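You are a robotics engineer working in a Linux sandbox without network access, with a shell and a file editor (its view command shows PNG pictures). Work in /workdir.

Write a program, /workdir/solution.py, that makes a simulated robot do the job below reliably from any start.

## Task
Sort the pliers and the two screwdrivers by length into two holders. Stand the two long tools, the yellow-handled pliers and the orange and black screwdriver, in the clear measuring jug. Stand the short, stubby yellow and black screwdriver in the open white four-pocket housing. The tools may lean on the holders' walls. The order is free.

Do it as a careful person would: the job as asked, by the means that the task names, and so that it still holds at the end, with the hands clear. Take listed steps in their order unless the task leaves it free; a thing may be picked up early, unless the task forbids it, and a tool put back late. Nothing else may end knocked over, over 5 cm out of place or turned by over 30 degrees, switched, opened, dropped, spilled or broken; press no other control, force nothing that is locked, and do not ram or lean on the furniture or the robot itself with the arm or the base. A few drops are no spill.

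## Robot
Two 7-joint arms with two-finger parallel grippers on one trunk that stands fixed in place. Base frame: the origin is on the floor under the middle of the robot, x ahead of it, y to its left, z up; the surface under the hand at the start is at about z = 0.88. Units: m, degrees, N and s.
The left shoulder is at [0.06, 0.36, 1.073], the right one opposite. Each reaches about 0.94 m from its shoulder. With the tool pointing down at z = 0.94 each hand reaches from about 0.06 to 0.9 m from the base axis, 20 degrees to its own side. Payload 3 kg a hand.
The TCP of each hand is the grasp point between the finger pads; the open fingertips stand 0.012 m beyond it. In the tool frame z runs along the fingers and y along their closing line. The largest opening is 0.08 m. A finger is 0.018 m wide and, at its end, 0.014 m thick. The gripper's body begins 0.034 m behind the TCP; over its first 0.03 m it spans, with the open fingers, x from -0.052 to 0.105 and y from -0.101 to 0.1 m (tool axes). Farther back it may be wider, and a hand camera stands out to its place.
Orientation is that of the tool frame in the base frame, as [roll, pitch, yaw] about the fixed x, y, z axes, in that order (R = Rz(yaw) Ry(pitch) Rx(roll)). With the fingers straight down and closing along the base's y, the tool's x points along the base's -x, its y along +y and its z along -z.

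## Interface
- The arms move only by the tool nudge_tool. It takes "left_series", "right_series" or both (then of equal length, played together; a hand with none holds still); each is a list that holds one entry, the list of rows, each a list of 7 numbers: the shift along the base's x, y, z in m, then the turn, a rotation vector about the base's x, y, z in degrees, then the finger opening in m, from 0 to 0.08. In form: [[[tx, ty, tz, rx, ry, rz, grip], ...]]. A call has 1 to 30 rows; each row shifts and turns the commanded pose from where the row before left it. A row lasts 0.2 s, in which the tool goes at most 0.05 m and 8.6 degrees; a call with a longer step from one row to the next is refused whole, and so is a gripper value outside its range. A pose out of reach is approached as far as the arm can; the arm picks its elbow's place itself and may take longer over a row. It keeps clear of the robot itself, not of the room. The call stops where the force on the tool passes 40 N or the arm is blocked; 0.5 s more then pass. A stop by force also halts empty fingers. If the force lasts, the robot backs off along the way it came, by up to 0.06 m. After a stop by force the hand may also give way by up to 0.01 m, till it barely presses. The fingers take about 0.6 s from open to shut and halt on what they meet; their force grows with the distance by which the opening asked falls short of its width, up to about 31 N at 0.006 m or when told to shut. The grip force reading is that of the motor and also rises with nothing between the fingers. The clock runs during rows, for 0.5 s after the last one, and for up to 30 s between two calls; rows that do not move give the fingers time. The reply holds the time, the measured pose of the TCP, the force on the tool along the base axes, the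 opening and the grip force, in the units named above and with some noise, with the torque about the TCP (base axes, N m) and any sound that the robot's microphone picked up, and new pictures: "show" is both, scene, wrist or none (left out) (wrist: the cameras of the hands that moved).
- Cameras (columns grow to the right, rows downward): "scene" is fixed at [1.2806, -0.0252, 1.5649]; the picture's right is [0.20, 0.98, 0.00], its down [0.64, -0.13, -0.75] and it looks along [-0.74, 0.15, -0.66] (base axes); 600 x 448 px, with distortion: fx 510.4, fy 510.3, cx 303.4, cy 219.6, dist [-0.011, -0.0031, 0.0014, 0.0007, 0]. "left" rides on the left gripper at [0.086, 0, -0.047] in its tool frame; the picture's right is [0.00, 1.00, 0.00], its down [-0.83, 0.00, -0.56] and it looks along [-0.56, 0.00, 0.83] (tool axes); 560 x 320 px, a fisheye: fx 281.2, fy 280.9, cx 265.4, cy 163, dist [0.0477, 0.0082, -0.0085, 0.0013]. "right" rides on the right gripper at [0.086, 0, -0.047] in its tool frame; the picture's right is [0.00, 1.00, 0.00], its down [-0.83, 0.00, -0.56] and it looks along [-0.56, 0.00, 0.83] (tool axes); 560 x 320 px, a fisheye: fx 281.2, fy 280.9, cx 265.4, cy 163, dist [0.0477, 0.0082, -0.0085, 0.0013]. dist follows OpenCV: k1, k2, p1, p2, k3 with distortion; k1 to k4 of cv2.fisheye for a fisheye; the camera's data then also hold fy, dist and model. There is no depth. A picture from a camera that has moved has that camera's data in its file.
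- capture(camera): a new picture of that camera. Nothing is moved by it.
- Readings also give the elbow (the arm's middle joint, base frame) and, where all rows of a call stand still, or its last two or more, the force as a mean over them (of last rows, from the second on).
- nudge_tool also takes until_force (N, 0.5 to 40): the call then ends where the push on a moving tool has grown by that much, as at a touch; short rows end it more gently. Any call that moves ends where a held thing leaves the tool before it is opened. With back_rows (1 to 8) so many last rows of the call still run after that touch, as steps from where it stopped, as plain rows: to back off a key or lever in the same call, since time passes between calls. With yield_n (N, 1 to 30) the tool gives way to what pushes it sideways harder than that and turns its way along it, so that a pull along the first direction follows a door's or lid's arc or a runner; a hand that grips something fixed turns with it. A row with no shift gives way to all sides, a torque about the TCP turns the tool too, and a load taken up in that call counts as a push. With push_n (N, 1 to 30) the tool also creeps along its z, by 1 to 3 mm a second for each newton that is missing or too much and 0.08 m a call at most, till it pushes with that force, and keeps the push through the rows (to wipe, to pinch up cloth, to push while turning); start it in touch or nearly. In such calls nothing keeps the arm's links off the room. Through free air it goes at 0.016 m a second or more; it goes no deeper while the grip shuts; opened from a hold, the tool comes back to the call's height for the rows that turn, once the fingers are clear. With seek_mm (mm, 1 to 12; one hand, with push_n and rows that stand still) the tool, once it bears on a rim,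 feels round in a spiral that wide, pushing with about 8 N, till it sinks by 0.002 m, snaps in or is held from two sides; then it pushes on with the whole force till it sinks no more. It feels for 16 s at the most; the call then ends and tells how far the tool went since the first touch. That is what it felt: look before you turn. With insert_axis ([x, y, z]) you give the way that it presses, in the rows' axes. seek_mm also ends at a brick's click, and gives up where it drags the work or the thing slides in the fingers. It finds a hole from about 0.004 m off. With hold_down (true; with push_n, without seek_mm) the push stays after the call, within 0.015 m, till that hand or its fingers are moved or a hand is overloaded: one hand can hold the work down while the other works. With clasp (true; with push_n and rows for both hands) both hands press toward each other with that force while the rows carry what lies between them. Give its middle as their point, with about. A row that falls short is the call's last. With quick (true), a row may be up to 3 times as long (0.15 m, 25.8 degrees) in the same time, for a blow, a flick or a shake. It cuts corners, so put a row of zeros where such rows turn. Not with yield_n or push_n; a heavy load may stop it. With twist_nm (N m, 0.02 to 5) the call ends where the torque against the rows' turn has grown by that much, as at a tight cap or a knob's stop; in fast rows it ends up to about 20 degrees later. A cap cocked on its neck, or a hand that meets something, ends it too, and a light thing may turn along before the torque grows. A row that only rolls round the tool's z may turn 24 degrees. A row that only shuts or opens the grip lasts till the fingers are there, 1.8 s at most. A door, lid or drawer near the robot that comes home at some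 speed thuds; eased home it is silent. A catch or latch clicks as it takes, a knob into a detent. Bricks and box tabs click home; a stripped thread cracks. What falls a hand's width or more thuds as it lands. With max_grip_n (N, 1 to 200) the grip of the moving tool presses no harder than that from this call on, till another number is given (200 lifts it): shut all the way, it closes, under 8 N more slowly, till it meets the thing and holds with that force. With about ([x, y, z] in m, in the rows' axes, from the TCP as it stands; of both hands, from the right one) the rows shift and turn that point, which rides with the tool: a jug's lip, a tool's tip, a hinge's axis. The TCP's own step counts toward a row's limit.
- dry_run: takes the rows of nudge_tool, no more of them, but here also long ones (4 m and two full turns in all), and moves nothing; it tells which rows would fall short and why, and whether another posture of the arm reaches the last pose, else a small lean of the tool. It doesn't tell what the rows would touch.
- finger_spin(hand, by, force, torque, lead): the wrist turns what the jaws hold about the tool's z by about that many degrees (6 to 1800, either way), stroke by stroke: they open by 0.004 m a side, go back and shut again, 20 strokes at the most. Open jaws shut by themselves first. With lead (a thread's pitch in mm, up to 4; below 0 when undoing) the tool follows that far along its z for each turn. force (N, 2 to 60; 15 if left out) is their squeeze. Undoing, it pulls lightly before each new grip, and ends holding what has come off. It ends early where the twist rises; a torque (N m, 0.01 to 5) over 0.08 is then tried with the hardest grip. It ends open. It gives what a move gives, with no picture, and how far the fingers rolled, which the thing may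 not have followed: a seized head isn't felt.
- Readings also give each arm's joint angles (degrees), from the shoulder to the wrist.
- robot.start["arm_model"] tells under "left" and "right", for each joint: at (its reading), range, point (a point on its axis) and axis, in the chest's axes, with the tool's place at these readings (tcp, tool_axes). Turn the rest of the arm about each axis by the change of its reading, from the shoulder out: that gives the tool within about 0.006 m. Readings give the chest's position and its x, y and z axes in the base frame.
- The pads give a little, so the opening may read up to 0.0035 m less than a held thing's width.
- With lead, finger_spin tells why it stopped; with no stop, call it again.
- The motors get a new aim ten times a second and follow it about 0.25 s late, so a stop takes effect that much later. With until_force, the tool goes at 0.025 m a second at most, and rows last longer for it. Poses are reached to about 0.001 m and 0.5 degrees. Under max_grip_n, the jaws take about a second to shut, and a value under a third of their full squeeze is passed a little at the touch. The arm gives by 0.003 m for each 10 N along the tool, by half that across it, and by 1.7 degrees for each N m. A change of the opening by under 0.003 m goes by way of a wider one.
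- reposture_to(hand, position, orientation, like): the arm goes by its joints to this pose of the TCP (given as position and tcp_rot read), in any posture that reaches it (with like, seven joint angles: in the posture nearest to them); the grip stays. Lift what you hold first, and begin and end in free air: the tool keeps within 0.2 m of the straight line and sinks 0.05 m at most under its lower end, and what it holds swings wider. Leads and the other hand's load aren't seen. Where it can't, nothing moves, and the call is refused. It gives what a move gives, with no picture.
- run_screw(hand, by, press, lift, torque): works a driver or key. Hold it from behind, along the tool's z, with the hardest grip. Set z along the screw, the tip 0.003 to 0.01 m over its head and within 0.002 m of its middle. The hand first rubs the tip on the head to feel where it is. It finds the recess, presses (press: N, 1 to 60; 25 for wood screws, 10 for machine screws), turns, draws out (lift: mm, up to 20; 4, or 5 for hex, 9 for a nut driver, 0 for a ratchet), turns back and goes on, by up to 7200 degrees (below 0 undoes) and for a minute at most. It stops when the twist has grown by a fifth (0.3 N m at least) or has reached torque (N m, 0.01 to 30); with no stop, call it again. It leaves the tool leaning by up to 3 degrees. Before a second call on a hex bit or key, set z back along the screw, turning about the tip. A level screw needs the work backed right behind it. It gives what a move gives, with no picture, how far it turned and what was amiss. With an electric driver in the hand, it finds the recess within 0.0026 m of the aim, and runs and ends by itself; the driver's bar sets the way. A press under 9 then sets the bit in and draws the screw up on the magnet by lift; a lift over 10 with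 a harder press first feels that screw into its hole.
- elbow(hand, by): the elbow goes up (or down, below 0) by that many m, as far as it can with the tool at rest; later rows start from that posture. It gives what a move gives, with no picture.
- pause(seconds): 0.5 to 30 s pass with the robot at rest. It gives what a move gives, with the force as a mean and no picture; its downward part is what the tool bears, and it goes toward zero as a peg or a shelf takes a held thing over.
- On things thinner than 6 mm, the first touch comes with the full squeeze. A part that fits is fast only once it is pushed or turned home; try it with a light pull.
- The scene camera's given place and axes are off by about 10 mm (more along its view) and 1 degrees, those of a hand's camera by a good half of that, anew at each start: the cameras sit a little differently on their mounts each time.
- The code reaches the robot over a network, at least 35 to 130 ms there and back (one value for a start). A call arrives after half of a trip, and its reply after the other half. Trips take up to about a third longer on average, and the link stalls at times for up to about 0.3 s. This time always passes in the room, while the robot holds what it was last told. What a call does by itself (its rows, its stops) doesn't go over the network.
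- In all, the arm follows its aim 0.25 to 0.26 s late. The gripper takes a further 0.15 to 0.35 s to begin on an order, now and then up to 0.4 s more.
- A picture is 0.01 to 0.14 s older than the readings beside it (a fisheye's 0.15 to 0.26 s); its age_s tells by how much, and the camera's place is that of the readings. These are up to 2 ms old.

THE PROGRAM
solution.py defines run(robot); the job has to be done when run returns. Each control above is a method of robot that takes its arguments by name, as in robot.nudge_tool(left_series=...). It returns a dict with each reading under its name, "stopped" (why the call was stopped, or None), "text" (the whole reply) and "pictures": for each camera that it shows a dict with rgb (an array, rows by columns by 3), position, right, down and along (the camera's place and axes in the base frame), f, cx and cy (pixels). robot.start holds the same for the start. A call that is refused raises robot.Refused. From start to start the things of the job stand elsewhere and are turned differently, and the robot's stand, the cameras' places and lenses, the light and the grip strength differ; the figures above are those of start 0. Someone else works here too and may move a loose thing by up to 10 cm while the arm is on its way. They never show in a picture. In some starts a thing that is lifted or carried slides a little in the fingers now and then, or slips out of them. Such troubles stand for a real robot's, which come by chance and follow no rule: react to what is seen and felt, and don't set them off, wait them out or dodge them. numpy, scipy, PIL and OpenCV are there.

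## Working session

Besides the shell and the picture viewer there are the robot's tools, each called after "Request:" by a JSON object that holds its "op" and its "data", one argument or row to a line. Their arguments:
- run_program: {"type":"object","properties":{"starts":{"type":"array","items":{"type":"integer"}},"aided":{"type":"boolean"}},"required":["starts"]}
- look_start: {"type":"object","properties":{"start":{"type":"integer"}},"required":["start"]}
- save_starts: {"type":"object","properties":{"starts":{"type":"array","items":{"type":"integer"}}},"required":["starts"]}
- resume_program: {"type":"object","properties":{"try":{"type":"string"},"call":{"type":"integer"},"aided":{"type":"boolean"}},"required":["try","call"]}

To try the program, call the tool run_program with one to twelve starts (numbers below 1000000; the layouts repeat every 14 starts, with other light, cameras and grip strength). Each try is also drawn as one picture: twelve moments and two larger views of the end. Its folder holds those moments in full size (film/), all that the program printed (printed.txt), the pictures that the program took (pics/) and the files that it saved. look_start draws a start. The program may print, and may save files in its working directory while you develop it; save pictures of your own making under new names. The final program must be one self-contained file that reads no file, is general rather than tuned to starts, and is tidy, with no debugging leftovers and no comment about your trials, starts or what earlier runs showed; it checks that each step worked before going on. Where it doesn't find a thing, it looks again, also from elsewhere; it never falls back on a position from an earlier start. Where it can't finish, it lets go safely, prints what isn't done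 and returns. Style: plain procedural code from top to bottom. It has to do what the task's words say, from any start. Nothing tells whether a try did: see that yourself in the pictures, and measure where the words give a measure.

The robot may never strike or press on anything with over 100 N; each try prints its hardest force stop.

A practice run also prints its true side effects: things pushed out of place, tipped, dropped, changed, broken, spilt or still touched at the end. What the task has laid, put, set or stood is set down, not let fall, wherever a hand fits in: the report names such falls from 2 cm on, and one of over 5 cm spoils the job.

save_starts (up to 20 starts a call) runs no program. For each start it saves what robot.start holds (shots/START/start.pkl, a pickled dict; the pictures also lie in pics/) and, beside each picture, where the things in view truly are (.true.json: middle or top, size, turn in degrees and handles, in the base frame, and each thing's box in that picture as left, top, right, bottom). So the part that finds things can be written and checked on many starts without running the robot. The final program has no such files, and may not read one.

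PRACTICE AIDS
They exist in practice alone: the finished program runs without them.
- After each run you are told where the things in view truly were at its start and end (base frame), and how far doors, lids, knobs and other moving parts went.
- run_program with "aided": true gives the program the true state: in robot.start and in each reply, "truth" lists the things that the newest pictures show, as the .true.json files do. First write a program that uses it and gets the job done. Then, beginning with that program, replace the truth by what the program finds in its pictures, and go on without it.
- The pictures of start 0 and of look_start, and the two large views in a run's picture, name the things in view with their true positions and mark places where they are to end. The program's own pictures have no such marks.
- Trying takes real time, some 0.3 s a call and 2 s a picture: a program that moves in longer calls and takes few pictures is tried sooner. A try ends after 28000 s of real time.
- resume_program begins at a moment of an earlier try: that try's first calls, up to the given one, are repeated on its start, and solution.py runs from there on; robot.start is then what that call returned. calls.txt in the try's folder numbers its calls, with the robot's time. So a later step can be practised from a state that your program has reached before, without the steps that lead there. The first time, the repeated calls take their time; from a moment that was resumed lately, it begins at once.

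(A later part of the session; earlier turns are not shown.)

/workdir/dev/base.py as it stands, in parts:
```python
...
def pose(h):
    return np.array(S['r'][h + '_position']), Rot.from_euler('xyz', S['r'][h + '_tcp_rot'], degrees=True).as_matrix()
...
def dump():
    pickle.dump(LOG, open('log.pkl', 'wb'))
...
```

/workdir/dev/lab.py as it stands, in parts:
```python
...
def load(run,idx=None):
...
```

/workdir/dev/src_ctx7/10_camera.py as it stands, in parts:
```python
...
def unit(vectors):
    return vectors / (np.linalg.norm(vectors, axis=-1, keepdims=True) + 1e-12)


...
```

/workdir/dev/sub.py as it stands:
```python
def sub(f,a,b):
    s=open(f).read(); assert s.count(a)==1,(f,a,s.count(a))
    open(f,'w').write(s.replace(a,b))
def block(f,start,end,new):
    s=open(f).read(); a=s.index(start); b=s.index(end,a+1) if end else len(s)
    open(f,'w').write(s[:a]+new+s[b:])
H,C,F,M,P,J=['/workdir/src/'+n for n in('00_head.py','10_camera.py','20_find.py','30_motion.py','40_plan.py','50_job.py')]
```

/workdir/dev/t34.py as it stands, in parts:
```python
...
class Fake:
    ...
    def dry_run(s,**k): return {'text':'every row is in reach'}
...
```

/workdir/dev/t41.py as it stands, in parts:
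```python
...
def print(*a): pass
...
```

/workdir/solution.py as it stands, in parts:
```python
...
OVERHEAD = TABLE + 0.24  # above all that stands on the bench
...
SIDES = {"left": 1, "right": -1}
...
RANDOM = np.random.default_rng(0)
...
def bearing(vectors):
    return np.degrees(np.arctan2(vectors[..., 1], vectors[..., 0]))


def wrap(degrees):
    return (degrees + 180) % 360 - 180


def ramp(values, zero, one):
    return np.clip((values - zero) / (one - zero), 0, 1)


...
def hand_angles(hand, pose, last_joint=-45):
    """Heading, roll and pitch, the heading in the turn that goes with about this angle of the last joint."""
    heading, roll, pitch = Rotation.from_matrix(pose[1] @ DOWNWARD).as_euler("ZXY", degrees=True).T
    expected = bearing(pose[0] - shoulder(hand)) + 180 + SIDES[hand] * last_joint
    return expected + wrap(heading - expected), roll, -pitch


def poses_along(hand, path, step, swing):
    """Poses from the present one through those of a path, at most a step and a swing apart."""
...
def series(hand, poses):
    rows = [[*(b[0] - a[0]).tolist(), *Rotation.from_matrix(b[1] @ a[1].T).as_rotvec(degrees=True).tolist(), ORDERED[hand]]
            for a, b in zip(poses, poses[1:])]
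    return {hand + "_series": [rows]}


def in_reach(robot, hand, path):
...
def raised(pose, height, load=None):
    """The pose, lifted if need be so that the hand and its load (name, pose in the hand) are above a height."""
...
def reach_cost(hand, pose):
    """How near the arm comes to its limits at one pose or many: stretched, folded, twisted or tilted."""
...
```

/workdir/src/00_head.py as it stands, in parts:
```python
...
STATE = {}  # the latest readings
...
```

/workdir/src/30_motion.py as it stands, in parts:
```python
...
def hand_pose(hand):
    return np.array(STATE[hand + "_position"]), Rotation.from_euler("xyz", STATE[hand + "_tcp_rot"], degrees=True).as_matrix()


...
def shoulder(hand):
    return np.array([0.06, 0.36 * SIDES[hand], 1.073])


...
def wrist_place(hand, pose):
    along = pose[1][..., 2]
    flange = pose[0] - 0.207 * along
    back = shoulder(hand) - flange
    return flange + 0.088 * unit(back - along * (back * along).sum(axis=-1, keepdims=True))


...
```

View /workdir/runs/042_start144/film.png

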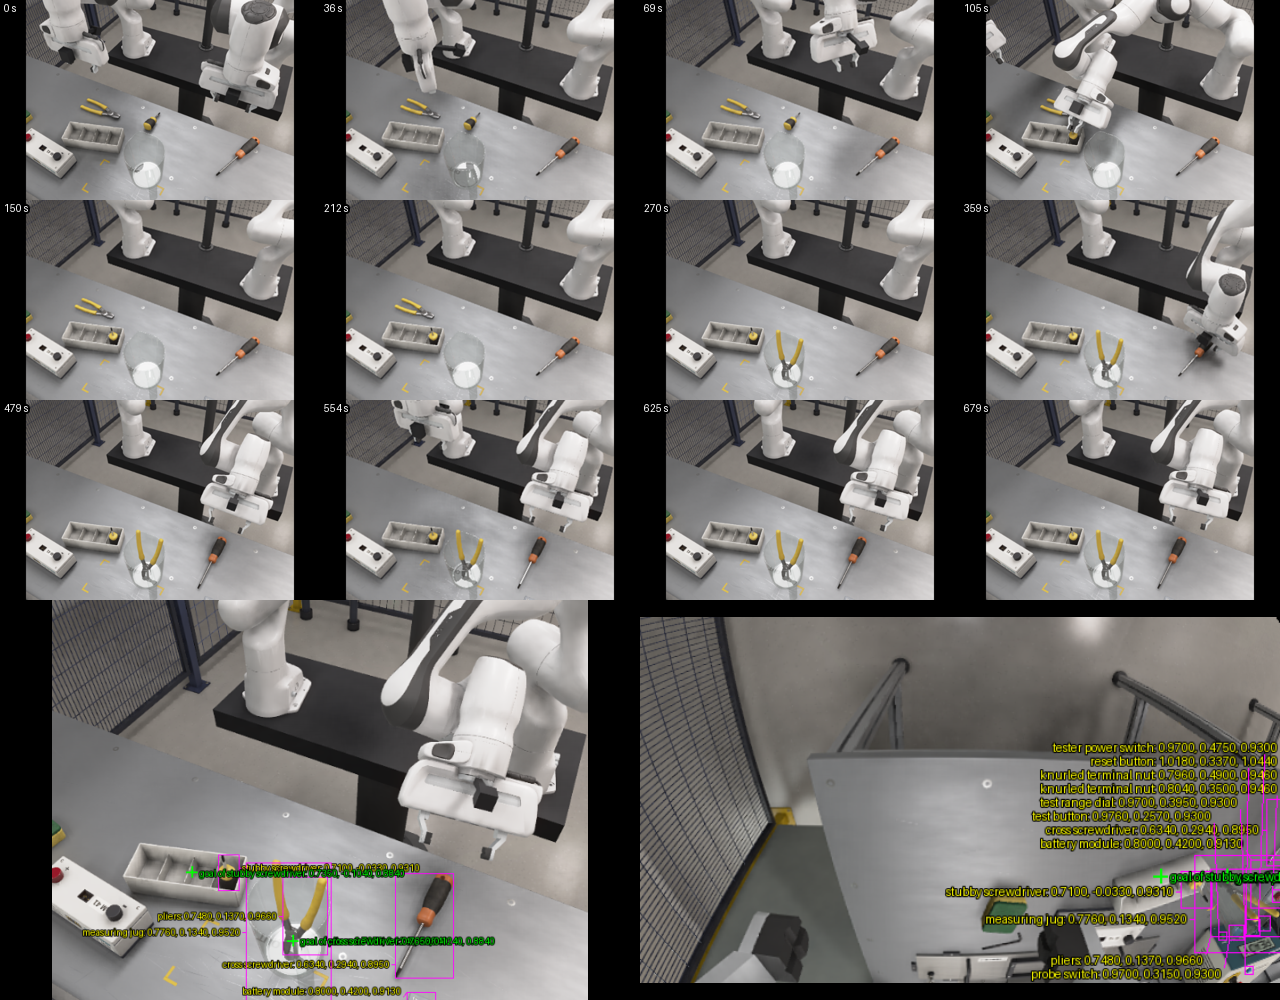

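```bash
cd /workdir && awk '{c=substr($2,2)+0} (c>=60 && c<=92) || (c>=225 && c<=298)' runs/042_start144/trace.txt | grep -v " try " | cut -c1-230 | head -70
```

```text
 105.0 c60 p18 lowered stubby screwdriver [-0.0001  0.0001  0.0089] False
 105.0 c63 p21 holder housing 0.3107 [  0.7365  -0.103  107.4495] 0.0005274
 105.0 c64 p21 reply nudge_tool stopped in row 5 (left hand): the force on the tool changed by as much as was asked; the commanded p
 106.8 c64 p21 touch stubby screwdriver [ 0.0005 -0.0008  0.0031]
 110.5 c67 p21 reply nudge_tool left hand out of reach, approached as far as the arm can: row 3 (row 3: joint 5, 6 at its end (1 is 
 111.9 c67 p21 SHORT left (0.07767 0.5381) (66.4 48.5 -43.5 60.4 163.4 -32.5 -123)
 115.7 c71 p22 dry left hand would fall short: row 1, 2, 3, 4 (row 1: joint 5, 6 at its end (1 is at the shoulder); short by 0.07 m and 0.0 degrees; another posture of t
 115.7 c72 p22 dry left hand would fall short: row 1, 2, 3, 4, 5, 6 (row 1: joint 5, 6 at its end (1 is at the shoulder); short by 0.07 m and 0.0 degrees; another postur
 115.7 c73 p22 dry left hand would fall short: row 1, 2, 3, 4, 5, 6 (row 1: joint 5, 6 at its end (1 is at the shoulder); short by 0.07 m and 0.0 degrees; another postur
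 116.8 c76 p23 dry left hand would fall short: row 1, 2, 3, 4 (row 1: joint 5, 6 at its end (1 is at the shoulder); short by 0.07 m and 0.0 degrees; another posture of t
 116.8 c77 p23 dry left hand would fall short: row 1, 2, 3, 4, 5, 6 (row 1: joint 5, 6 at its end (1 is at the shoulder); short by 0.07 m and 0.0 degrees; another postur
 116.8 c78 p23 dry left hand would fall short: row 1, 2, 3, 4, 5, 6 (row 1: joint 5, 6 at its end (1 is at the shoulder); short by 0.07 m and 0.0 degrees; another postur
 116.8 c79 p23 reply nudge_tool left hand out of reach, approached as far as the arm can: row 1 (row 1: joint 5, 6 at its end (1 is 
 117.7 c79 p23 SHORT left (0.06945 0.1414) (65.7 47.8 -42.5 59.5 162.9 -33.4 -123.6)
 117.7 c80 p24 standing stubby screwdriver 1.2 [0.7169 -0.0309 0.8840 yaw -135.4 inc -87.9] True
 117.7 c81 p24 dry left hand would fall short: row 1, 2, 3, 4 (row 1: joint 5, 6 at its end (1 is at the shoulder); short by 0.059 m and 1.0 degrees; another posture of 
 117.7 c82 p24 dry left hand would fall short: row 1, 2, 3, 4, 5, 6 (row 1: joint 5, 6 at its end (1 is at the shoulder); short by 0.059 m and 1.0 degrees; another postu
 117.7 c83 p24 dry left hand would fall short: row 1, 2, 3, 4, 5, 6 (row 1: joint 5, 6 at its end (1 is at the shoulder); short by 0.059 m and 1.0 degrees; another postu
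 117.7 c84 p24 reply nudge_tool left hand out of reach, approached as far as the arm can: row 1 (row 1: joint 5, 6 at its end (1 is 
 119.7 c84 p24 SHORT left (0.05857 0.8519) (66.4 46.3 -42.7 60.8 161.9 -32.8 -123.4)
 119.7 c85 p24 reply reposture_to
 124.6 c85 p24 ways pliers ((2.1 l 0.022 36) (2.4 l 0.022 45) (2.4 l 0.017 45) (2.7 l 0.017 36))
 124.6 c87 p24 way pliers (right (0.022 0 0 45) None)
 133.9 c91 p25 confirm pliers 1.097 [0.6121 -0.2542 0.8880 yaw 90.3 inc -0.0] 0.0007545 0.208
 355.1 c225 p66 confirm long screwdriver 1.415 [0.4753 0.3961 0.8965 yaw -17.4 inc 3.3] 0.0005738 0.5463
 361.0 c228 p67 confirm long screwdriver 0.8849 [0.4885 0.3927 0.8965 yaw -19.5 inc 3.3] 0.01359 2.182
 363.0 c229 p67 shut long screwdriver 0.033 35.4
 364.1 c232 p67 reply nudge_tool stopped in row 12 (left hand): the held thing left the tool; the commanded pose is now the measured 
 367.2 c232 p67 slip 0 stopped in row 12 (left hand): the held thing left the tool; the commanded pose is now the measured one [0.6353 0.2392 0.9229]
 367.2 c232 p67 PRINT Slipped out of the left hand: the long screwdriver.
 418.2 c265 p80 survey housing 0.552 [  0.7359  -0.1033 107.8937]
 418.2 c265 p80 survey jug 0.3181 [ 0.7671  0.1257 46.3281]
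 418.2 c265 p80 survey stubby screwdriver 1.454 [0.7129 -0.0332 0.8840 yaw -5.9 inc -89.3]
 418.2 c265 p80 survey long screwdriver 1.426 [0.5322 0.3021 0.8965 yaw -3.5 inc 3.3]
 418.2 c265 p80 survey pliers 1.096 [0.7201 0.1180 1.0472 yaw 8.5 inc 70.6 sp 7.2]
 418.2 c265 p80 ways long screwdriver ((1.5 l 0.028 45) (1.8 r 0.028 45) (2.3 r 0.028 36) (2.4 l 0.028 36))
 418.2 c267 p80 way long screwdriver (left (0.028 0 0 45) None)
 443.5 c271 p81 confirm long screwdriver 1.603 [0.5322 0.3013 0.8965 yaw -2.7 inc 3.3] 0.0008583 0.7142
 443.5 c272 p81 reply nudge_tool left hand out of reach, approached as far as the arm can: row 8 (row 8: joint 6 at its end (1 is at 
 447.0 c272 p81 SHORT left (0.02031 0.3296) (-143.4 -12 151.2 158 -0.1 -32.9 -171.8)
 447.0 c273 p82 confirm long screwdriver 1.101 [0.5309 0.3075 0.8965 yaw -7.4 inc 3.3] 0.006403 4.655
 447.0 c273 p82 PRINT The fingers did not get down to the long screwdriver.
 447.0 c274 p82 dry left hand would fall short: row 1, 2, 3, 4, 5, 6, 7, 8 (row 1: joint 3, 7 at its end (1 is at the shoulder); short by 0.122 m and 0.0 degrees; another
 447.0 c275 p82 dry left hand would fall short: row 1, 2, 3, 4, 5, 6, 7, 8, 9, 10, 11 (row 1: joint 3, 7 at its end (1 is at the shoulder); short by 0.122 m and 0.0 degre
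 447.0 c276 p82 dry left hand would fall short: row 1, 2, 3, 4, 5, 6, 7, 8, 9, 10, 11 (row 1: joint 3, 7 at its end (1 is at the shoulder); short by 0.122 m and 0.0 degre
 447.0 c277 p82 reply nudge_tool left hand out of reach, approached as far as the arm can: row 3 (row 3: joint 3, 7 at its end (1 is 
 448.5 c277 p82 SHORT left (0.1225 0.3771) (-146 6.5 163.4 155.9 40.3 -17.8 -209.8)
 448.5 c278 p82 dry left hand would fall short: row 1, 2, 3, 4, 5, 6, 7, 8 (row 1: joint 3, 7 at its end (1 is at the shoulder); short by 0.119 m and 0.0 degrees; another
 448.5 c279 p82 dry left hand would fall short: row 1, 2, 3, 4, 5, 6, 7, 8, 9, 10, 11 (row 1: joint 3, 7 at its end (1 is at the shoulder); short by 0.119 m and 0.0 degre
 448.5 c280 p82 dry left hand would fall short: row 1, 2, 3, 4, 5, 6, 7, 8, 9, 10, 11 (row 1: joint 3, 7 at its end (1 is at the shoulder); short by 0.119 m and 0.0 degre
 448.5 c281 p82 reply nudge_tool left hand out of reach, approached as far as the arm can: row 1 (row 1: joint 3, 7 at its end (1 is 
 449.9 c281 p82 SHORT left (0.1181 0.521) (-147.1 7 164.2 155.9 40.1 -17.4 -209.6)
 449.9 c282 p82 reply nudge_tool left hand out of reach, approached as far as the arm can: row 1 (row 1: joint 3, 7 at its end (1 is 
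 450.6 c282 p82 SHORT left (0.272 177.4) (-147.1 7 164.2 155.9 40.1 -17.4 -209.6)
 450.6 c284 p83 reply nudge_tool left hand out of reach, approached as far as the arm can: row 1 (row 1: joint 3, 7 at its end (1 is 
 451.4 c284 p83 SHORT left (0.3457 131.6) (-146.7 6.5 164.1 155.8 40.5 -18.1 -208.7)
 451.4 c286 p84 reply nudge_tool left hand out of reach, approached as far as the arm can: row 1 (row 1: joint 3, 7 at its end (1 is 
 452.2 c286 p84 SHORT left (0.2751 179) (-146.8 6.1 164.8 155.2 42.6 -18.2 -209.8)
 452.2 c288 p85 reply nudge_tool left hand out of reach, approached as far as the arm can: row 1 (row 1: joint 3, 7 at its end (1 is 
 453.1 c288 p85 SHORT left (0.2172 99.41) (-146.2 5.9 163.8 155.4 41 -18.7 -208)
 453.1 c290 p86 reply nudge_tool left hand out of reach, approached as far as the arm can: row 1 (row 1: joint 3, 7 at its end (1 is 
 453.9 c290 p86 SHORT left (0.215 101.4) (-146.4 5.6 164.8 154.8 44 -18.9 -209.8)
 453.9 c292 p87 reply nudge_tool left hand out of reach, approached as far as the arm can: row 1 (row 1: joint 3, 7 at its end (1 is 
 454.7 c292 p87 SHORT left (0.2631 179.3) (-145.9 5.6 164 155.2 42.7 -19.3 -208.1)
 454.7 c294 p88 dry left hand would fall short: row 1, 2, 3, 4, 5, 6, 7, 8 (row 1: joint 3, 7 at its end (1 is at the shoulder); short by 0.118 m and 0.0 degrees; another
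 454.7 c295 p88 dry left hand would fall short: row 1, 2, 3, 4, 5, 6, 7, 8, 9, 10, 11 (row 1: joint 3, 7 at its end (1 is at the shoulder); short by 0.118 m and 0.0 degre
 454.7 c296 p88 dry left hand would fall short: row 1, 2, 3, 4, 5, 6, 7, 8, 9, 10, 11 (row 1: joint 3, 7 at its end (1 is at the shoulder); short by 0.118 m and 0.0 degre
 454.7 c297 p88 reply nudge_tool left hand out of reach, approached as far as the arm can: row 1 (row 1: joint 3, 7 at its end (1 is 
 455.7 c297 p88 SHORT left (0.1185 0.1) (-146.5 6 164.8 154.9 44.6 -18.9 -209.8)
```

```bash
cd /workdir && python3 - <<'E'
import pickle,numpy as np
L=pickle.load(open('runs/042_start144/log.pkl','rb'))
for i,e in enumerate(L):
    if (e['cam']=='left') and i<90:
        s=e['state']; print(i,s['time_s'],s['left_position'],s['left_tcp_rot'],s['left_joint angles'],s['left_elbow'])
p=pickle.load(open('shots/0/start.pkl','rb')) if __import__('os').path.exists('shots/0/start.pkl') else None
print([ (j['range']) for j in p['arm_model']['left']['joints']] if p and 'joints' in p['arm_model']['left'] else p['arm_model']['left'])
E
awk '{c=substr($2,2)+0} (c>=170 && c<=192)' runs/042_start139/trace.txt | cut -c1-230
```

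```text
0 10.3 [0.5622, 0.1012, 1.1993] [-180.0, 0.0, 180.0] [8.0, 0.4, 19.3, 99.1, -0.1, 80.5, 27.4] [0.1332, 0.3219, 1.3907]
1 12.7 [0.6788, 0.0192, 1.1815] [179.7, -4.9, -129.7] [18.3, 34.0, 15.7, 54.4, -3.9, 93.6, 81.5] [0.2835, 0.2657, 1.2914]
2 15.2 [0.7591, 0.1997, 1.1799] [-179.5, 5.0, 179.7] [1.8, 29.9, 17.1, 62.9, -9.4, 83.5, 16.8] [0.2865, 0.3294, 1.3071]
3 18.6 [0.6781, 0.2202, 1.1799] [179.7, -15.2, 95.0] [-3.3, 18.9, 25.7, 78.7, -21.8, 90.9, -62.4] [0.2348, 0.3362, 1.3497]
4 24.8 [0.6408, 0.3801, 1.1985] [180.0, -24.9, -100.0] [-11.9, 8.2, 1.9, 90.2, 23.0, 90.6, 68.4] [0.184, 0.3799, 1.3761]
5 28.0 [0.4509, 0.4201, 1.2204] [-179.8, 0.2, -179.9] [-11.2, -29.5, 1.8, 126.0, 1.1, 83.3, -9.7] [-0.0215, 0.3419, 1.3917]
13 72.2 [0.5428, 0.043, 0.9889] [-179.8, -36.4, -4.8] [23.2, 4.1, 8.3, 134.2, -63.6, 18.1, -95.8] [0.1508, 0.3092, 1.3817]
14 79.1 [0.5395, 0.0422, 0.8966] [179.9, -36.0, -3.6] [25.5, 16.1, 5.3, 130.1, -87.8, 16.6, -70.8] [0.2063, 0.2804, 1.3537]
16 97.3 [0.7056, -0.0343, 1.0188] [179.8, 61.0, 177.8] [67.2, 52.0, -35.9, 70.7, 138.6, -25.6, -95.8] [0.2196, 0.1116, 1.2173]
19 105.0 [0.7045, -0.0325, 0.9666] [-180.0, 60.9, 177.9] [71.3, 58.0, -40.9, 74.2, 137.2, -20.7, -86.8] [0.2103, 0.0911, 1.1913]
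22 116.8 [0.7032, -0.0319, 1.1101] [-179.6, 61.4, 178.2] [66.4, 48.5, -43.3, 60.3, 163.3, -32.5, -122.9] [0.2238, 0.1318, 1.2375]
26 152.9 [0.562, 0.0994, 1.1987] [179.9, 0.0, 179.7] [7.6, 0.5, 19.9, 99.1, -0.3, 80.4, 27.4] [0.1367, 0.321, 1.3882]
27 155.5 [0.6787, 0.0202, 1.1815] [179.9, -5.2, -129.6] [17.7, 33.7, 16.2, 55.0, -3.8, 93.2, 81.6] [0.286, 0.2649, 1.29]
28 157.9 [0.7606, 0.2006, 1.1809] [-179.8, 5.1, 179.9] [1.8, 30.2, 17.4, 62.2, -9.9, 83.8, 17.0] [0.284, 0.3306, 1.3068]
29 161.3 [0.6803, 0.221, 1.1802] [-179.9, -14.9, 94.8] [-3.7, 19.5, 26.2, 77.8, -21.7, 91.4, -62.7] [0.2388, 0.3336, 1.3471]
30 167.5 [0.6384, 0.3791, 1.1988] [179.6, -25.1, -99.6] [-14.8, 7.9, 5.1, 90.6, 22.8, 90.6, 69.1] [0.1813, 0.3855, 1.3741]
31 170.9 [0.4499, 0.4185, 1.219] [-179.8, 0.0, 179.8] [-11.3, -29.6, 2.0, 126.2, 1.3, 83.4, -9.9] [-0.0206, 0.3421, 1.39]
41 239.3 [0.7688, 0.327, 1.2058] [179.7, 26.6, 89.6] [-1.4, 33.8, -6.4, 53.1, 30.1, 95.7, -94.8] [0.3035, 0.3758, 1.2907]
44 250.3 [0.7689, 0.3271, 1.2057] [179.7, 26.6, 89.6] [-1.4, 33.8, -6.4, 53.1, 30.1, 95.7, -94.8] [0.3035, 0.3758, 1.2907]
47 257.0 [0.7688, 0.3269, 1.2057] [179.7, 26.6, 89.6] [-1.4, 33.9, -6.4, 53.1, 30.1, 95.7, -94.8] [0.3035, 0.3758, 1.2907]
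50 277.0 [0.5271, 0.3862, 0.9834] [-179.9, 0.0, 155.5] [-2.1, -6.7, -1.1, 140.4, -0.1, 46.3, -27.7] [0.1036, 0.3627, 1.3952]
51 283.8 [0.529, 0.3893, 0.8939] [179.7, 0.2, 156.5] [-2.2, 4.4, -1.4, 143.5, -0.1, 31.8, -27.0] [0.1673, 0.3681, 1.3827]
52 294.7 [0.5613, 0.1012, 1.1987] [179.9, 0.0, -179.9] [2.8, 0.3, 24.6, 99.4, -0.2, 80.4, 27.5] [0.1353, 0.3218, 1.3856]
53 297.3 [0.6792, 0.0198, 1.181] [179.7, -5.1, -130.0] [15.5, 34.6, 20.4, 54.2, -6.5, 93.8, 82.2] [0.2891, 0.2647, 1.2877]
54 299.9 [0.7591, 0.2003, 1.1811] [-179.9, 5.0, -179.9] [-2.8, 30.8, 24.6, 62.6, -13.9, 84.3, 19.0] [0.2895, 0.3377, 1.3066]
55 303.4 [0.6803, 0.2194, 1.179] [-179.7, -15.1, 94.8] [-8.8, 21.1, 33.4, 77.3, -24.6, 92.5, -61.1] [0.2439, 0.3403, 1.343]
56 309.5 [0.6398, 0.3804, 1.2009] [179.7, -24.9, -99.7] [-20.4, 8.2, 11.2, 90.0, 21.8, 90.6, 69.6] [0.1842, 0.3888, 1.3723]
57 312.7 [0.4497, 0.4195, 1.2204] [-179.8, 0.1, 179.9] [-16.9, -29.9, 6.2, 126.1, 3.3, 83.6, -11.9] [-0.0213, 0.3282, 1.3887]
65 355.1 [0.5169, 0.385, 0.9836] [179.6, -0.2, 162.4] [-9.6, -8.4, 6.6, 142.3, 0.7, 46.2, -21.2] [0.0977, 0.3571, 1.3973]
66 361.0 [0.5139, 0.3836, 0.894] [180.0, 0.0, 162.4] [-9.4, 2.4, 6.4, 146.2, -0.6, 31.4, -20.2] [0.1547, 0.3648, 1.3862]
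67 375.1 [0.5588, 0.0984, 1.1992] [180.0, 0.0, -179.8] [2.8, 0.0, 24.9, 99.6, 0.0, 80.4, 27.9] [0.1325, 0.3226, 1.3868]
68 377.5 [0.6809, 0.0204, 1.1799] [179.9, -5.0, -130.0] [15.3, 34.6, 20.5, 54.5, -6.5, 93.3, 82.2] [0.2875, 0.2682, 1.2889]
69 380.0 [0.7599, 0.1981, 1.1804] [-179.9, 5.1, 179.8] [-0.8, 30.7, 21.8, 62.3, -12.4, 84.0, 18.2] [0.2906, 0.3352, 1.3062]
70 383.4 [0.6796, 0.2215, 1.1814] [180.0, -15.2, 95.1] [-9.7, 20.8, 34.3, 77.6, -24.9, 92.5, -60.8] [0.241, 0.3431, 1.3427]
71 389.6 [0.6393, 0.3808, 1.2006] [-179.8, -25.1, -99.8] [-18.4, 7.9, 8.9, 90.5, 22.5, 90.3, 69.1] [0.185, 0.3848, 1.3726]
72 393.0 [0.4506, 0.4184, 1.2189] [179.5, 0.2, -180.0] [-16.2, -29.9, 6.1, 126.4, 2.6, 83.1, -11.2] [-0.0208, 0.3303, 1.3879]
80 443.5 [0.5611, 0.3015, 0.9866] [-180.0, -45.0, -3.6] [-77.1, -12.0, 76.9, 157.5, -28.9, -23.3, -147.6] [0.1292, 0.2957, 1.3866]
81 447.0 [0.5608, 0.3015, 0.9231] [-180.0, -44.7, -2.6] [-143.4, -12.0, 151.2, 158.0, -0.1, -32.9, -171.8] [0.1947, 0.3111, 1.369]
82 450.6 [0.5615, 0.3009, 1.0167] [179.3, -45.0, -2.5] [-147.1, 7.0, 164.2, 155.9, 40.1, -17.4, -209.6] [0.1046, 0.3543, 1.3955]
83 451.4 [0.5616, 0.3002, 1.0157] [178.8, -45.2, -1.2] [-146.7, 6.5, 164.1, 155.8, 40.5, -18.1, -208.7] [0.1069, 0.3541, 1.3965]
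84 452.2 [0.5633, 0.2997, 1.0155] [178.8, -45.2, -0.7] [-146.8, 6.1, 164.8, 155.2, 42.6, -18.2, -209.8] [0.1076, 0.3524, 1.3966]
85 453.1 [0.5639, 0.3001, 1.0148] [178.4, -45.4, 0.0] [-146.2, 5.9, 163.8, 155.4, 41.0, -18.7, -208.0] [0.1107, 0.3521, 1.3979]
86 453.9 [0.5642, 0.3004, 1.0152] [178.4, -45.4, 0.8] [-146.4, 5.6, 164.8, 154.8, 44.0, -18.9, -209.8] [0.1141, 0.3468, 1.3954]
87 454.7 [0.5639, 0.3017, 1.0145] [177.7, -45.6, 1.7] [-145.9, 5.6, 164.0, 155.2, 42.7, -19.3, -208.1] [0.1115, 0.3502, 1.3925]
{'at': [4.2, -21.02, 6.19, 122.6, 2.26, 78.32, 9.53], 'range': [[-164.0, 164.0], [-99.0, 99.0], [-164.0, 164.0], [6.0, 174.0], [-164.0, 164.0], [-33.0, 179.0], [-209.0, 119.0]], 'point': [[0.06, 0.36, 0.0], [0.06, 0.36, 0.0], [-0.0531, 0.3683, 0.295], [0.0227, 0.3538, 0.3244], [0.4094, 0.2857, 0.3274], [0.4094, 0.2857, 0.3274], [0.4962, 0.2711, 0.2204]], 'axis': [[0.0, 0.0, -1.0], [0.0733, 0.9973, 0.0], [0.3578, -0.0263, -0.9334], [0.1732, 0.9841, 0.0386], [-0.9658, 0.162, 0.2025], [0.1654, 0.9862, 0.0], [0.0, 0.0, 1.0]], 'slides': [False, False, False, False, False, False, False], 'tcp': [0.4962, 0.2711, 0.1204], 'tool_axes': [[-1.0, -0.0001, 0.0], [-0.0001, 1.0, 0.0], [0.0, 0.0, -1.0]]}
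 302.3 c179 p53 standing pliers 0.8605 [0.9244 0.1464 1.0515 yaw 163.8 inc 75.6 sp 8.7] True
 302.3 c179 p53 ways long screwdriver ((1.4 l 0.028 45) (1.8 l 0.028 36) (2.9 l 0.028 26) (4.2 r 0.028 45))
 302.3 c181 p53 way long screwdriver (left (0.028 0 0 45) None)
 309.2 c184 p54 confirm long screwdriver 1.579 [0.6660 0.4600 0.8965 yaw -101.0 inc 3.3] 0.0008955 0.1751
 309.2 c185 p54 reply nudge_tool stopped in row 8 (left hand): the force on the tool changed by as much as was asked; the commanded p
 312.8 c186 p55 confirm long screwdriver 1.08 [0.6652 0.4604 0.8965 yaw -100.4 inc 3.3] 0.0009336 0.6385
 312.8 c186 p55 PRINT The fingers did not get down to the long screwdriver.
```

```bash
cd /workdir && cat > dev/t45.py <<'E'
import pickle,glob,numpy as np
exec(open('src/00_head.py').read()); exec(open('src/10_camera.py').read()); exec(open('src/30_motion.py').read())
rows=[]
for d in sorted(glob.glob('runs/03[68]_*')+glob.glob('runs/042_*')):
    try: L=pickle.load(open(d+'/log.pkl','rb'))
    except Exception: continue
    seen=set()
    for i,e in enumerate(L):
        h=e['cam']
        if h=='scene': continue
        s=e['state']; STATE.update(s)
        if (h,s['time_s']) in seen or s[h+'_position'][2]>1.17: continue
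        seen.add((h,s['time_s']))
        p=hand_pose(h); w=wrist_place(h,p)-shoulder(h); dd=np.linalg.norm(w); e_=np.arcsin(w[2]/dd)
        b=np.arccos(np.clip((0.3928**2+dd*dd-0.3266**2)/(2*0.3928*dd),-1,1)); el=e_-b-np.radians(12.1)
        u=unit(w*(1,1,0)); f=np.cos(el)*u+np.sin(el)*Z; dn=np.sin(el)*u-np.cos(el)*Z; lat=np.cross(Z,u)
        a=p[1][:,2]
        rows.append((d[5:],i,h,dd,np.degrees(np.arctan2(a@dn,a@f)),np.degrees(np.arcsin(a@lat)),*s[h+'_joint angles']))
pickle.dump(rows,open('dev/bend.pkl','wb'))
print(len(rows))
for r in sorted(rows,key=lambda r:r[4])[:60]:
    if not('144' in r[0] and r[1]>82): print(r[0],r[1],r[2][0],*[f'{v:.2f}' if k==0 else f'{v:.0f}' for k,v in enumerate(r[3:])])
E
python3 dev/t45.py; python3 - <<'E'
import pickle,cv2,numpy as np
L=pickle.load(open('/workdir/runs/042_start139/log.pkl','rb'))
ims=[cv2.imdecode(L[i]['pic']['rgb'],1)[...,::-1] for i in (53,54)]
for i in (53,54): s=L[i]['state']; print(L[i]['cam'],s['left_position'],s['left_tcp_rot'],s['left_joint angles'],s['left_ft_force'],s['left_moment'],s['left_elbow'])
cv2.imwrite('/workdir/dev/m0.png',np.hstack(ims))
E
awk '{c=substr($2,2)+0} (c>=192 && c<=240)' runs/042_start139/trace.txt | grep -v survey | cut -c1-200
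```

```text
898
042_start144 81 l 0.30 -33 3 -143 -12 151 158 -0 -33 -172
038_start137 28 r 0.29 -33 3 -22 9 25 160 -1 -33 -185
042_start143 42 l 0.35 -33 -10 128 -26 -135 150 -1 -31 -206
036_start123 25 r 0.29 -33 2 -18 8 22 161 -1 -33 -184
042_start141 34 l 0.52 -30 11 -14 42 51 104 -134 32 114
038_start134 14 r 0.39 -29 -4 11 21 20 122 -144 8 -41
038_start131 17 r 0.40 -29 -3 15 23 28 122 -142 10 -48
042_start148 14 r 0.39 -29 -3 11 21 19 122 -146 8 -38
042_start145 32 r 0.42 -27 -3 28 25 18 117 -142 6 -44
042_start141 31 l 0.52 -25 12 3 28 29 102 -124 19 118
036_start123 24 r 0.28 -23 2 -39 -5 36 161 -24 -24 -163
038_start137 27 r 0.28 -23 2 -41 -5 39 161 -22 -23 -164
042_start144 80 l 0.30 -22 3 -77 -12 77 158 -29 -23 -148
036_start121 99 l 0.46 -21 10 22 29 -15 109 -126 2 -42
042_start144 19 l 0.54 -20 28 71 58 -41 74 137 -21 -87
038_start137 17 l 0.39 -20 25 37 16 -10 130 -105 20 -49
038_start129 60 l 0.35 -18 -9 133 -19 -139 149 1 -17 -201
042_start143 41 l 0.33 -18 -12 91 -15 -98 152 -5 -17 -198
042_start148 13 r 0.38 -17 -5 22 10 5 125 -119 -1 -63
038_start134 13 r 0.38 -17 -5 24 9 3 125 -120 -2 -62
038_start131 16 r 0.39 -17 -3 26 12 13 123 -119 -2 -66
036_start116 39 l 0.39 -16 -0 -3 19 14 141 19 -17 -199
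042_start148 19 r 0.54 -16 -6 27 36 2 105 45 -17 -35
042_start147 34 r 0.52 -16 13 -13 37 38 115 -2 -14 -27
042_start145 31 r 0.41 -16 -5 41 14 0 120 -114 -2 -68
042_start144 82 l 0.30 -16 3 -147 7 164 156 40 -17 -210
042_start143 22 l 0.54 -15 -6 15 36 4 106 -34 -15 23
042_start140 19 r 0.55 -15 -5 52 40 -33 101 -52 -16 67
042_start144 16 l 0.54 -15 29 67 52 -36 71 139 -26 -96
042_start146 19 r 0.56 -13 11 -9 41 35 104 23 -11 -47
036_start115 59 l 0.63 -12 -11 161 -53 -145 75 -69 -4 27
left [0.6586, 0.4297, 0.9849] [-180.0, -44.9, -101.0] [-7.8, 28.0, -12.7, 95.4, 42.9, 87.1, 44.4] [-1.0, 0.9, 0.0] [-0.02, -0.02, 0.03] [0.275, 0.4098, 1.3145]
left [0.6624, 0.4316, 0.9234] [-179.9, -44.8, -101.1] [-8.2, 33.5, -11.8, 95.8, 44.2, 82.5, 40.7] [-0.4, -0.7, -0.6] [-0.01, -0.01, -0.01] [0.2976, 0.412, 1.2896]
 366.4 c220 p68 ways long screwdriver ((1.3 l 0.028 45) (1.9 l 0.028 36) (2.9 l 0.028 26) (4.6 r 0.028 36))
 366.4 c224 p68 way long screwdriver (left (0.09 180 -5 25) [0.6792 0.2089 0.8965 yaw -104.7 inc 3.3])
 388.5 c228 p69 confirm long screwdriver 1.063 [0.6647 0.4577 0.8965 yaw -100.4 inc 3.3] 0.001913 0.3948
 395.7 c232 p70 confirm long screwdriver 1.065 [0.6655 0.4585 0.8965 yaw -101.7 inc 3.3] 0.001224 1.286
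 398.0 c233 p70 shut long screwdriver 0.0269 22.2
 407.2 c239 p70 laid long screwdriver [-0.0006  0.0001  0.0003]
```

View /workdir/runs/042_start139/film.png

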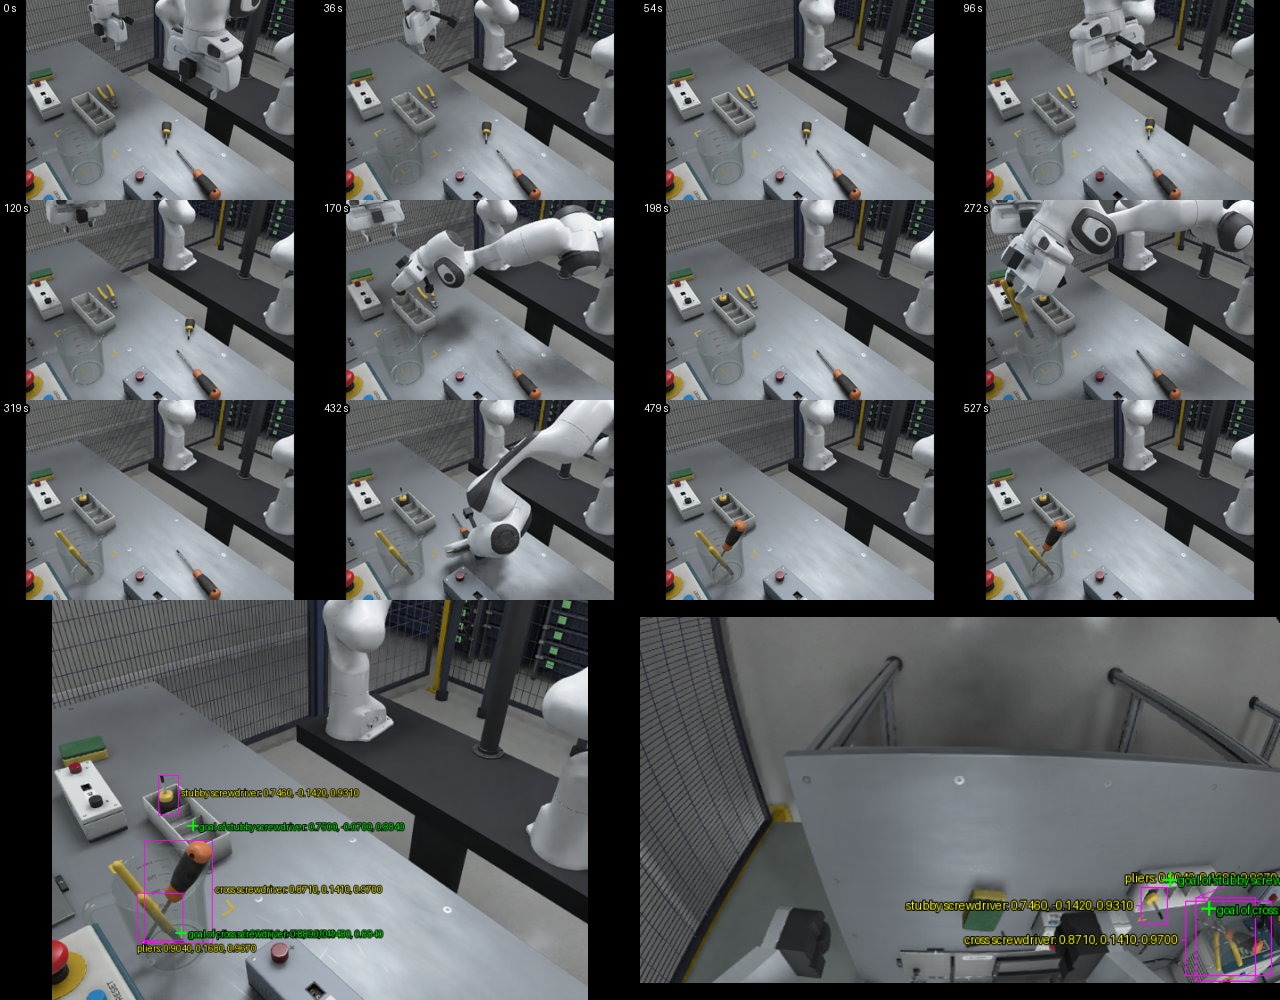

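```bash
cd /workdir && grep -n " 447\.[0-9] s\| 448\.[0-9] s\| 111\.[0-9] s\| 110\.[0-9] s" runs/042_start144/calls.txt | cut -c1-60; python3 - <<'E'
exec(open('dev/sub.py').read())
block(P,'def reach_cost(','def grasp_width','''def reach_cost(hand, pose):
    """How near the arm comes to its limits at one pose or many: stretched, folded, twisted, tilted or bent back."""
    wrist, along = wrist_place(hand, pose) - shoulder(hand), pose[1][..., 2]
    stretch = np.linalg.norm(wrist, axis=-1)
    middle = bearing(pose[0] - shoulder(hand)) + 180 - 45 * SIDES[hand]
    twist = np.abs(wrap(hand_angles(hand, pose)[0] - middle))
    tilt = np.degrees(np.arccos(np.clip(-along[..., 2], -1, 1)))
    forearm = np.arcsin(wrist[..., 2] / stretch) - np.arccos(np.minimum(0.06 / stretch + 1.273 * stretch, 1)) - 0.21
    bend = np.degrees(np.arctan2(along[..., 2], (along * unit(wrist * (1, 1, 0))).sum(axis=-1)) - forearm)
    cost = 2 * ramp(stretch, 0.65, 0.712) ** 2 + 3 * ramp(stretch, 0.38, 0.28) + 3 * ramp(bend, 25, 35)
    cost = cost + 3 * ramp(twist, 135, 170) + 2 * ramp(tilt, 48, 72)
    return np.where((stretch > 0.712) | (stretch < 0.28) | (twist > 170) | (tilt > 72), np.inf, cost)


''')
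E
cat > dev/e15.py <<'E'

def trace(*a): pass
np.set_printoptions(precision=3, suppress=True, linewidth=200)
def run(robot):
    STATE.update(robot.start); hand="left"
    start=hand_pose(hand); print(start[0], STATE[hand+"_joint angles"])
    print(robot.dry_run(**series(hand, poses_along(hand,[raised(start,OVERHEAD)],1,35)))["text"][:400])
    res=[]
    for k in range(80):
        rv=RANDOM.normal(0,20,3); sh=RANDOM.uniform(-0.08,0.08,3)*(1,1,0)
        goal=raised((start[0]+sh, Rotation.from_rotvec(rv,degrees=True).as_matrix()@start[1]),OVERHEAD+0.03)
        ok=in_reach(robot,hand,[goal]); res.append(ok)
        if ok and sum(res)<8: print(sh, rv.round())
    print(sum(res),len(res))
E
cat src/*.py dev/e15.py > solution.py
```

```text
66:66 110.5 s nudge_tool
67:67 111.9 s nudge_tool
68:68 111.9 s capture
272:272 447.0 s nudge_tool
273:273 447.0 s capture
274:274 447.1 s dry_run
275:275 447.2 s dry_run
276:276 447.2 s dry_run
277:277 448.5 s nudge_tool
278:278 448.6 s dry_run
279:279 448.6 s dry_run
280:280 448.6 s dry_run
```

Request:
{"op": "resume_program", "data": {
  "try": "runs/042_start144",
  "call": 277,
  "aided": false
}}

```text
start 144: the program ran to its end; ended at 444 s after 81 calls; force stops 1, the hardest at 40 N; side effects: jug was pushed out of place; housing was pushed out of place; picture: runs/043_start144/film.png
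truly, at the start (base frame, m): pliers middle [0.618, -0.169, 0.888], turned 90.0 degrees; jug top [0.765, 0.124, 0.884], turned 42.0 degrees; cross screwdriver middle [0.577, 0.367, 0.895], turned -24.0 degrees; stubby screwdriver middle [0.566, 0.041, 0.896], turned 176.0 degrees; housing top [0.735, -0.104, 0.884], turned -72.0 degrees; module housing middle [0.735, -0.104, 0.905], turned -72.0 degrees; knurled terminal nut middle [0.804, 0.35, 0.946], turned -87.0 degrees; knurled terminal nut middle [0.865, -0.14, 0.946], turned -94.0 degrees; measuring jug middle [0.776, 0.134, 0.952], turned 42.0 degrees; knurled terminal nut middle [0.855, -0.279, 0.946], turned -94.0 degrees; battery module middle [0.86, -0.21, 0.913], turned -94.0 degrees; battery module middle [0.8, 0.42, 0.913], turned -87.0 degrees; knurled terminal nut middle [0.796, 0.49, 0.946], turned -87.0 degrees; sponge middle [0.8, -0.425, 0.896]; probe switch middle [0.97, 0.315, 0.93], turned to 0.0 degrees (shut 0.0, open 90.0)
truly, at the end (base frame, m): pliers middle [0.881, 0.223, 0.963], turned 90.0 degrees; jug top [0.889, 0.236, 0.884], turned 132.0 degrees; cross screwdriver middle [0.58, 0.376, 0.895], turned -26.0 degrees; stubby screwdriver middle [0.783, -0.074, 0.925], turned -103.0 degrees; housing top [0.786, -0.127, 0.884], turned -93.0 degrees; knurled terminal nut middle [0.804, 0.35, 0.946], turned -87.0 degrees; battery module middle [0.8, 0.42, 0.913], turned -87.0 degrees; measuring jug middle [0.879, 0.247, 0.952], turned 132.0 degrees; knurled terminal nut middle [0.796, 0.49, 0.946], turned -87.0 degrees
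truly, parts that move: probe switch turns from 0 (shut) to 90 (open) degrees: 0 at the start, 0 to 0 on the way, 0 at the end; emergency stop button slides from 0 (shut) to 8 (open) mm: 0 at the start, 0 to 0 on the way, 0 at the end; reset button slides from 0 (shut) to 3 (open) mm: -0 at the start, -0 to -0 on the way, -0 at the end; test button slides from 0 (shut) to 3 (open) mm: -0 at the start, -0 to -0 on the way, -0 at the end; test range dial turns from 0 (shut) to 90 (open) degrees: 0 at the start, 0 to 0 on the way, 0 at the end; tester power switch turns from 0 (shut) to 90 (open) degrees: 90 at the start, 90 to 90 on the way, 90 at the end; right clamp arm turns from 0 (shut) to 85 (open) degrees: 0 at the start, 0 to 0 on the way, 0 at the end; charge start button slides from 0 (shut) to 3 (open) mm: -0 at the start, -0 to -0 on the way, -0 at the end
[0.563 0.256 1.129] [45.4, -25.8, -35.1, 145.2, -49.4, 22.5, -205.4]
every row is in reach
[-0.077  0.05   0.   ] [ 3. -3. 13.]
[ 0.07   0.051 -0.   ] [ 26.  19. -14.]
[-0.06   0.027  0.   ] [ 8. 21. -3.]
[0.077 0.03  0.   ] [ 18.   2. -15.]
[ 0.035  0.004 -0.   ] [-20.  -4.  -3.]
[-0.023  0.011 -0.   ] [-13.  -3.  16.]
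[ 0.062 -0.044  0.   ] [27. 16.  5.]
77 80
```

Request:
{"op": "resume_program", "data": {
  "try": "runs/042_start144",
  "call": 67,
  "aided": false
}}

```text
start 144: the program ran to its end; ended at 115 s after 81 calls; force stops 0; side effects: none; picture: runs/044_start144/film.png
truly, at the start (base frame, m): pliers middle [0.618, -0.169, 0.888], turned 90.0 degrees; jug top [0.765, 0.124, 0.884], turned 42.0 degrees; cross screwdriver middle [0.577, 0.367, 0.895], turned -24.0 degrees; stubby screwdriver middle [0.566, 0.041, 0.896], turned 176.0 degrees; housing top [0.735, -0.104, 0.884], turned -72.0 degrees; module housing middle [0.735, -0.104, 0.905], turned -72.0 degrees; knurled terminal nut middle [0.804, 0.35, 0.946], turned -87.0 degrees; knurled terminal nut middle [0.865, -0.14, 0.946], turned -94.0 degrees; measuring jug middle [0.776, 0.134, 0.952], turned 42.0 degrees; knurled terminal nut middle [0.855, -0.279, 0.946], turned -94.0 degrees; battery module middle [0.86, -0.21, 0.913], turned -94.0 degrees; battery module middle [0.8, 0.42, 0.913], turned -87.0 degrees; knurled terminal nut middle [0.796, 0.49, 0.946], turned -87.0 degrees; sponge middle [0.8, -0.425, 0.896]; probe switch middle [0.97, 0.315, 0.93], turned to 0.0 degrees (shut 0.0, open 90.0)
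truly, at the end (base frame, m): pliers middle [0.618, -0.169, 0.888], turned 90.0 degrees; jug top [0.765, 0.124, 0.884], turned 42.0 degrees; cross screwdriver middle [0.577, 0.367, 0.895], turned -24.0 degrees; stubby screwdriver middle [0.71, -0.033, 0.931], turned -178.0 degrees; housing top [0.735, -0.104, 0.884], turned -72.0 degrees; module housing middle [0.735, -0.104, 0.905], turned -72.0 degrees; knurled terminal nut middle [0.855, -0.279, 0.946], turned -94.0 degrees; measuring jug middle [0.776, 0.134, 0.952], turned 42.0 degrees; knurled terminal nut middle [0.865, -0.14, 0.946], turned -94.0 degrees; sponge middle [0.8, -0.425, 0.896]; battery module middle [0.86, -0.21, 0.913], turned -94.0 degrees; hex key middle [0.93, -0.41, 0.882], turned 110.0 degrees; module carrier middle [1.05, -0.279, 0.903], turned 90.0 degrees; knurled terminal nut middle [0.804, 0.35, 0.946], turned -87.0 degrees; test button middle [0.976, 0.257, 0.93], slid to -0.0 (shut 0.0, open 0.003)
truly, parts that move: probe switch turns from 0 (shut) to 90 (open) degrees: 0 at the start, 0 to 0 on the way, 0 at the end; emergency stop button slides from 0 (shut) to 8 (open) mm: 0 at the start, 0 to 0 on the way, 0 at the end; reset button slides from 0 (shut) to 3 (open) mm: -0 at the start, -0 to -0 on the way, -0 at the end; test button slides from 0 (shut) to 3 (open) mm: -0 at the start, -0 to -0 on the way, -0 at the end; test range dial turns from 0 (shut) to 90 (open) degrees: 0 at the start, 0 to 0 on the way, 0 at the end; tester power switch turns from 0 (shut) to 90 (open) degrees: 90 at the start, 90 to 90 on the way, 90 at the end; right clamp arm turns from 0 (shut) to 85 (open) degrees: 0 at the start, 0 to 0 on the way, 0 at the end
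[ 0.703 -0.031  1.11 ] [66.4, 48.5, -43.5, 60.4, 163.4, -32.5, -123.0]
left hand would fall short: row 1 (row 1: joint 5, 6 at its end (1 is at the shoulder); short by 0.07 m and 0.0 degrees; another posture of the arm reaches the last pose)
[-0.052  0.058  0.   ] [-47.  -4. -25.]
[ 0.035  0.004 -0.   ] [-20.  -4.  -3.]
[-0.043  0.048  0.   ] [  3. -12. -27.]
[-0.077  0.041  0.   ] [-45.   8. -12.]
[ 0.05  0.01 -0.  ] [-28.   5. -11.]
[-0.078 -0.022 -0.   ] [  6.  -7. -38.]
[-0.002  0.076  0.   ] [  6.  -2. -24.]
15 80
```

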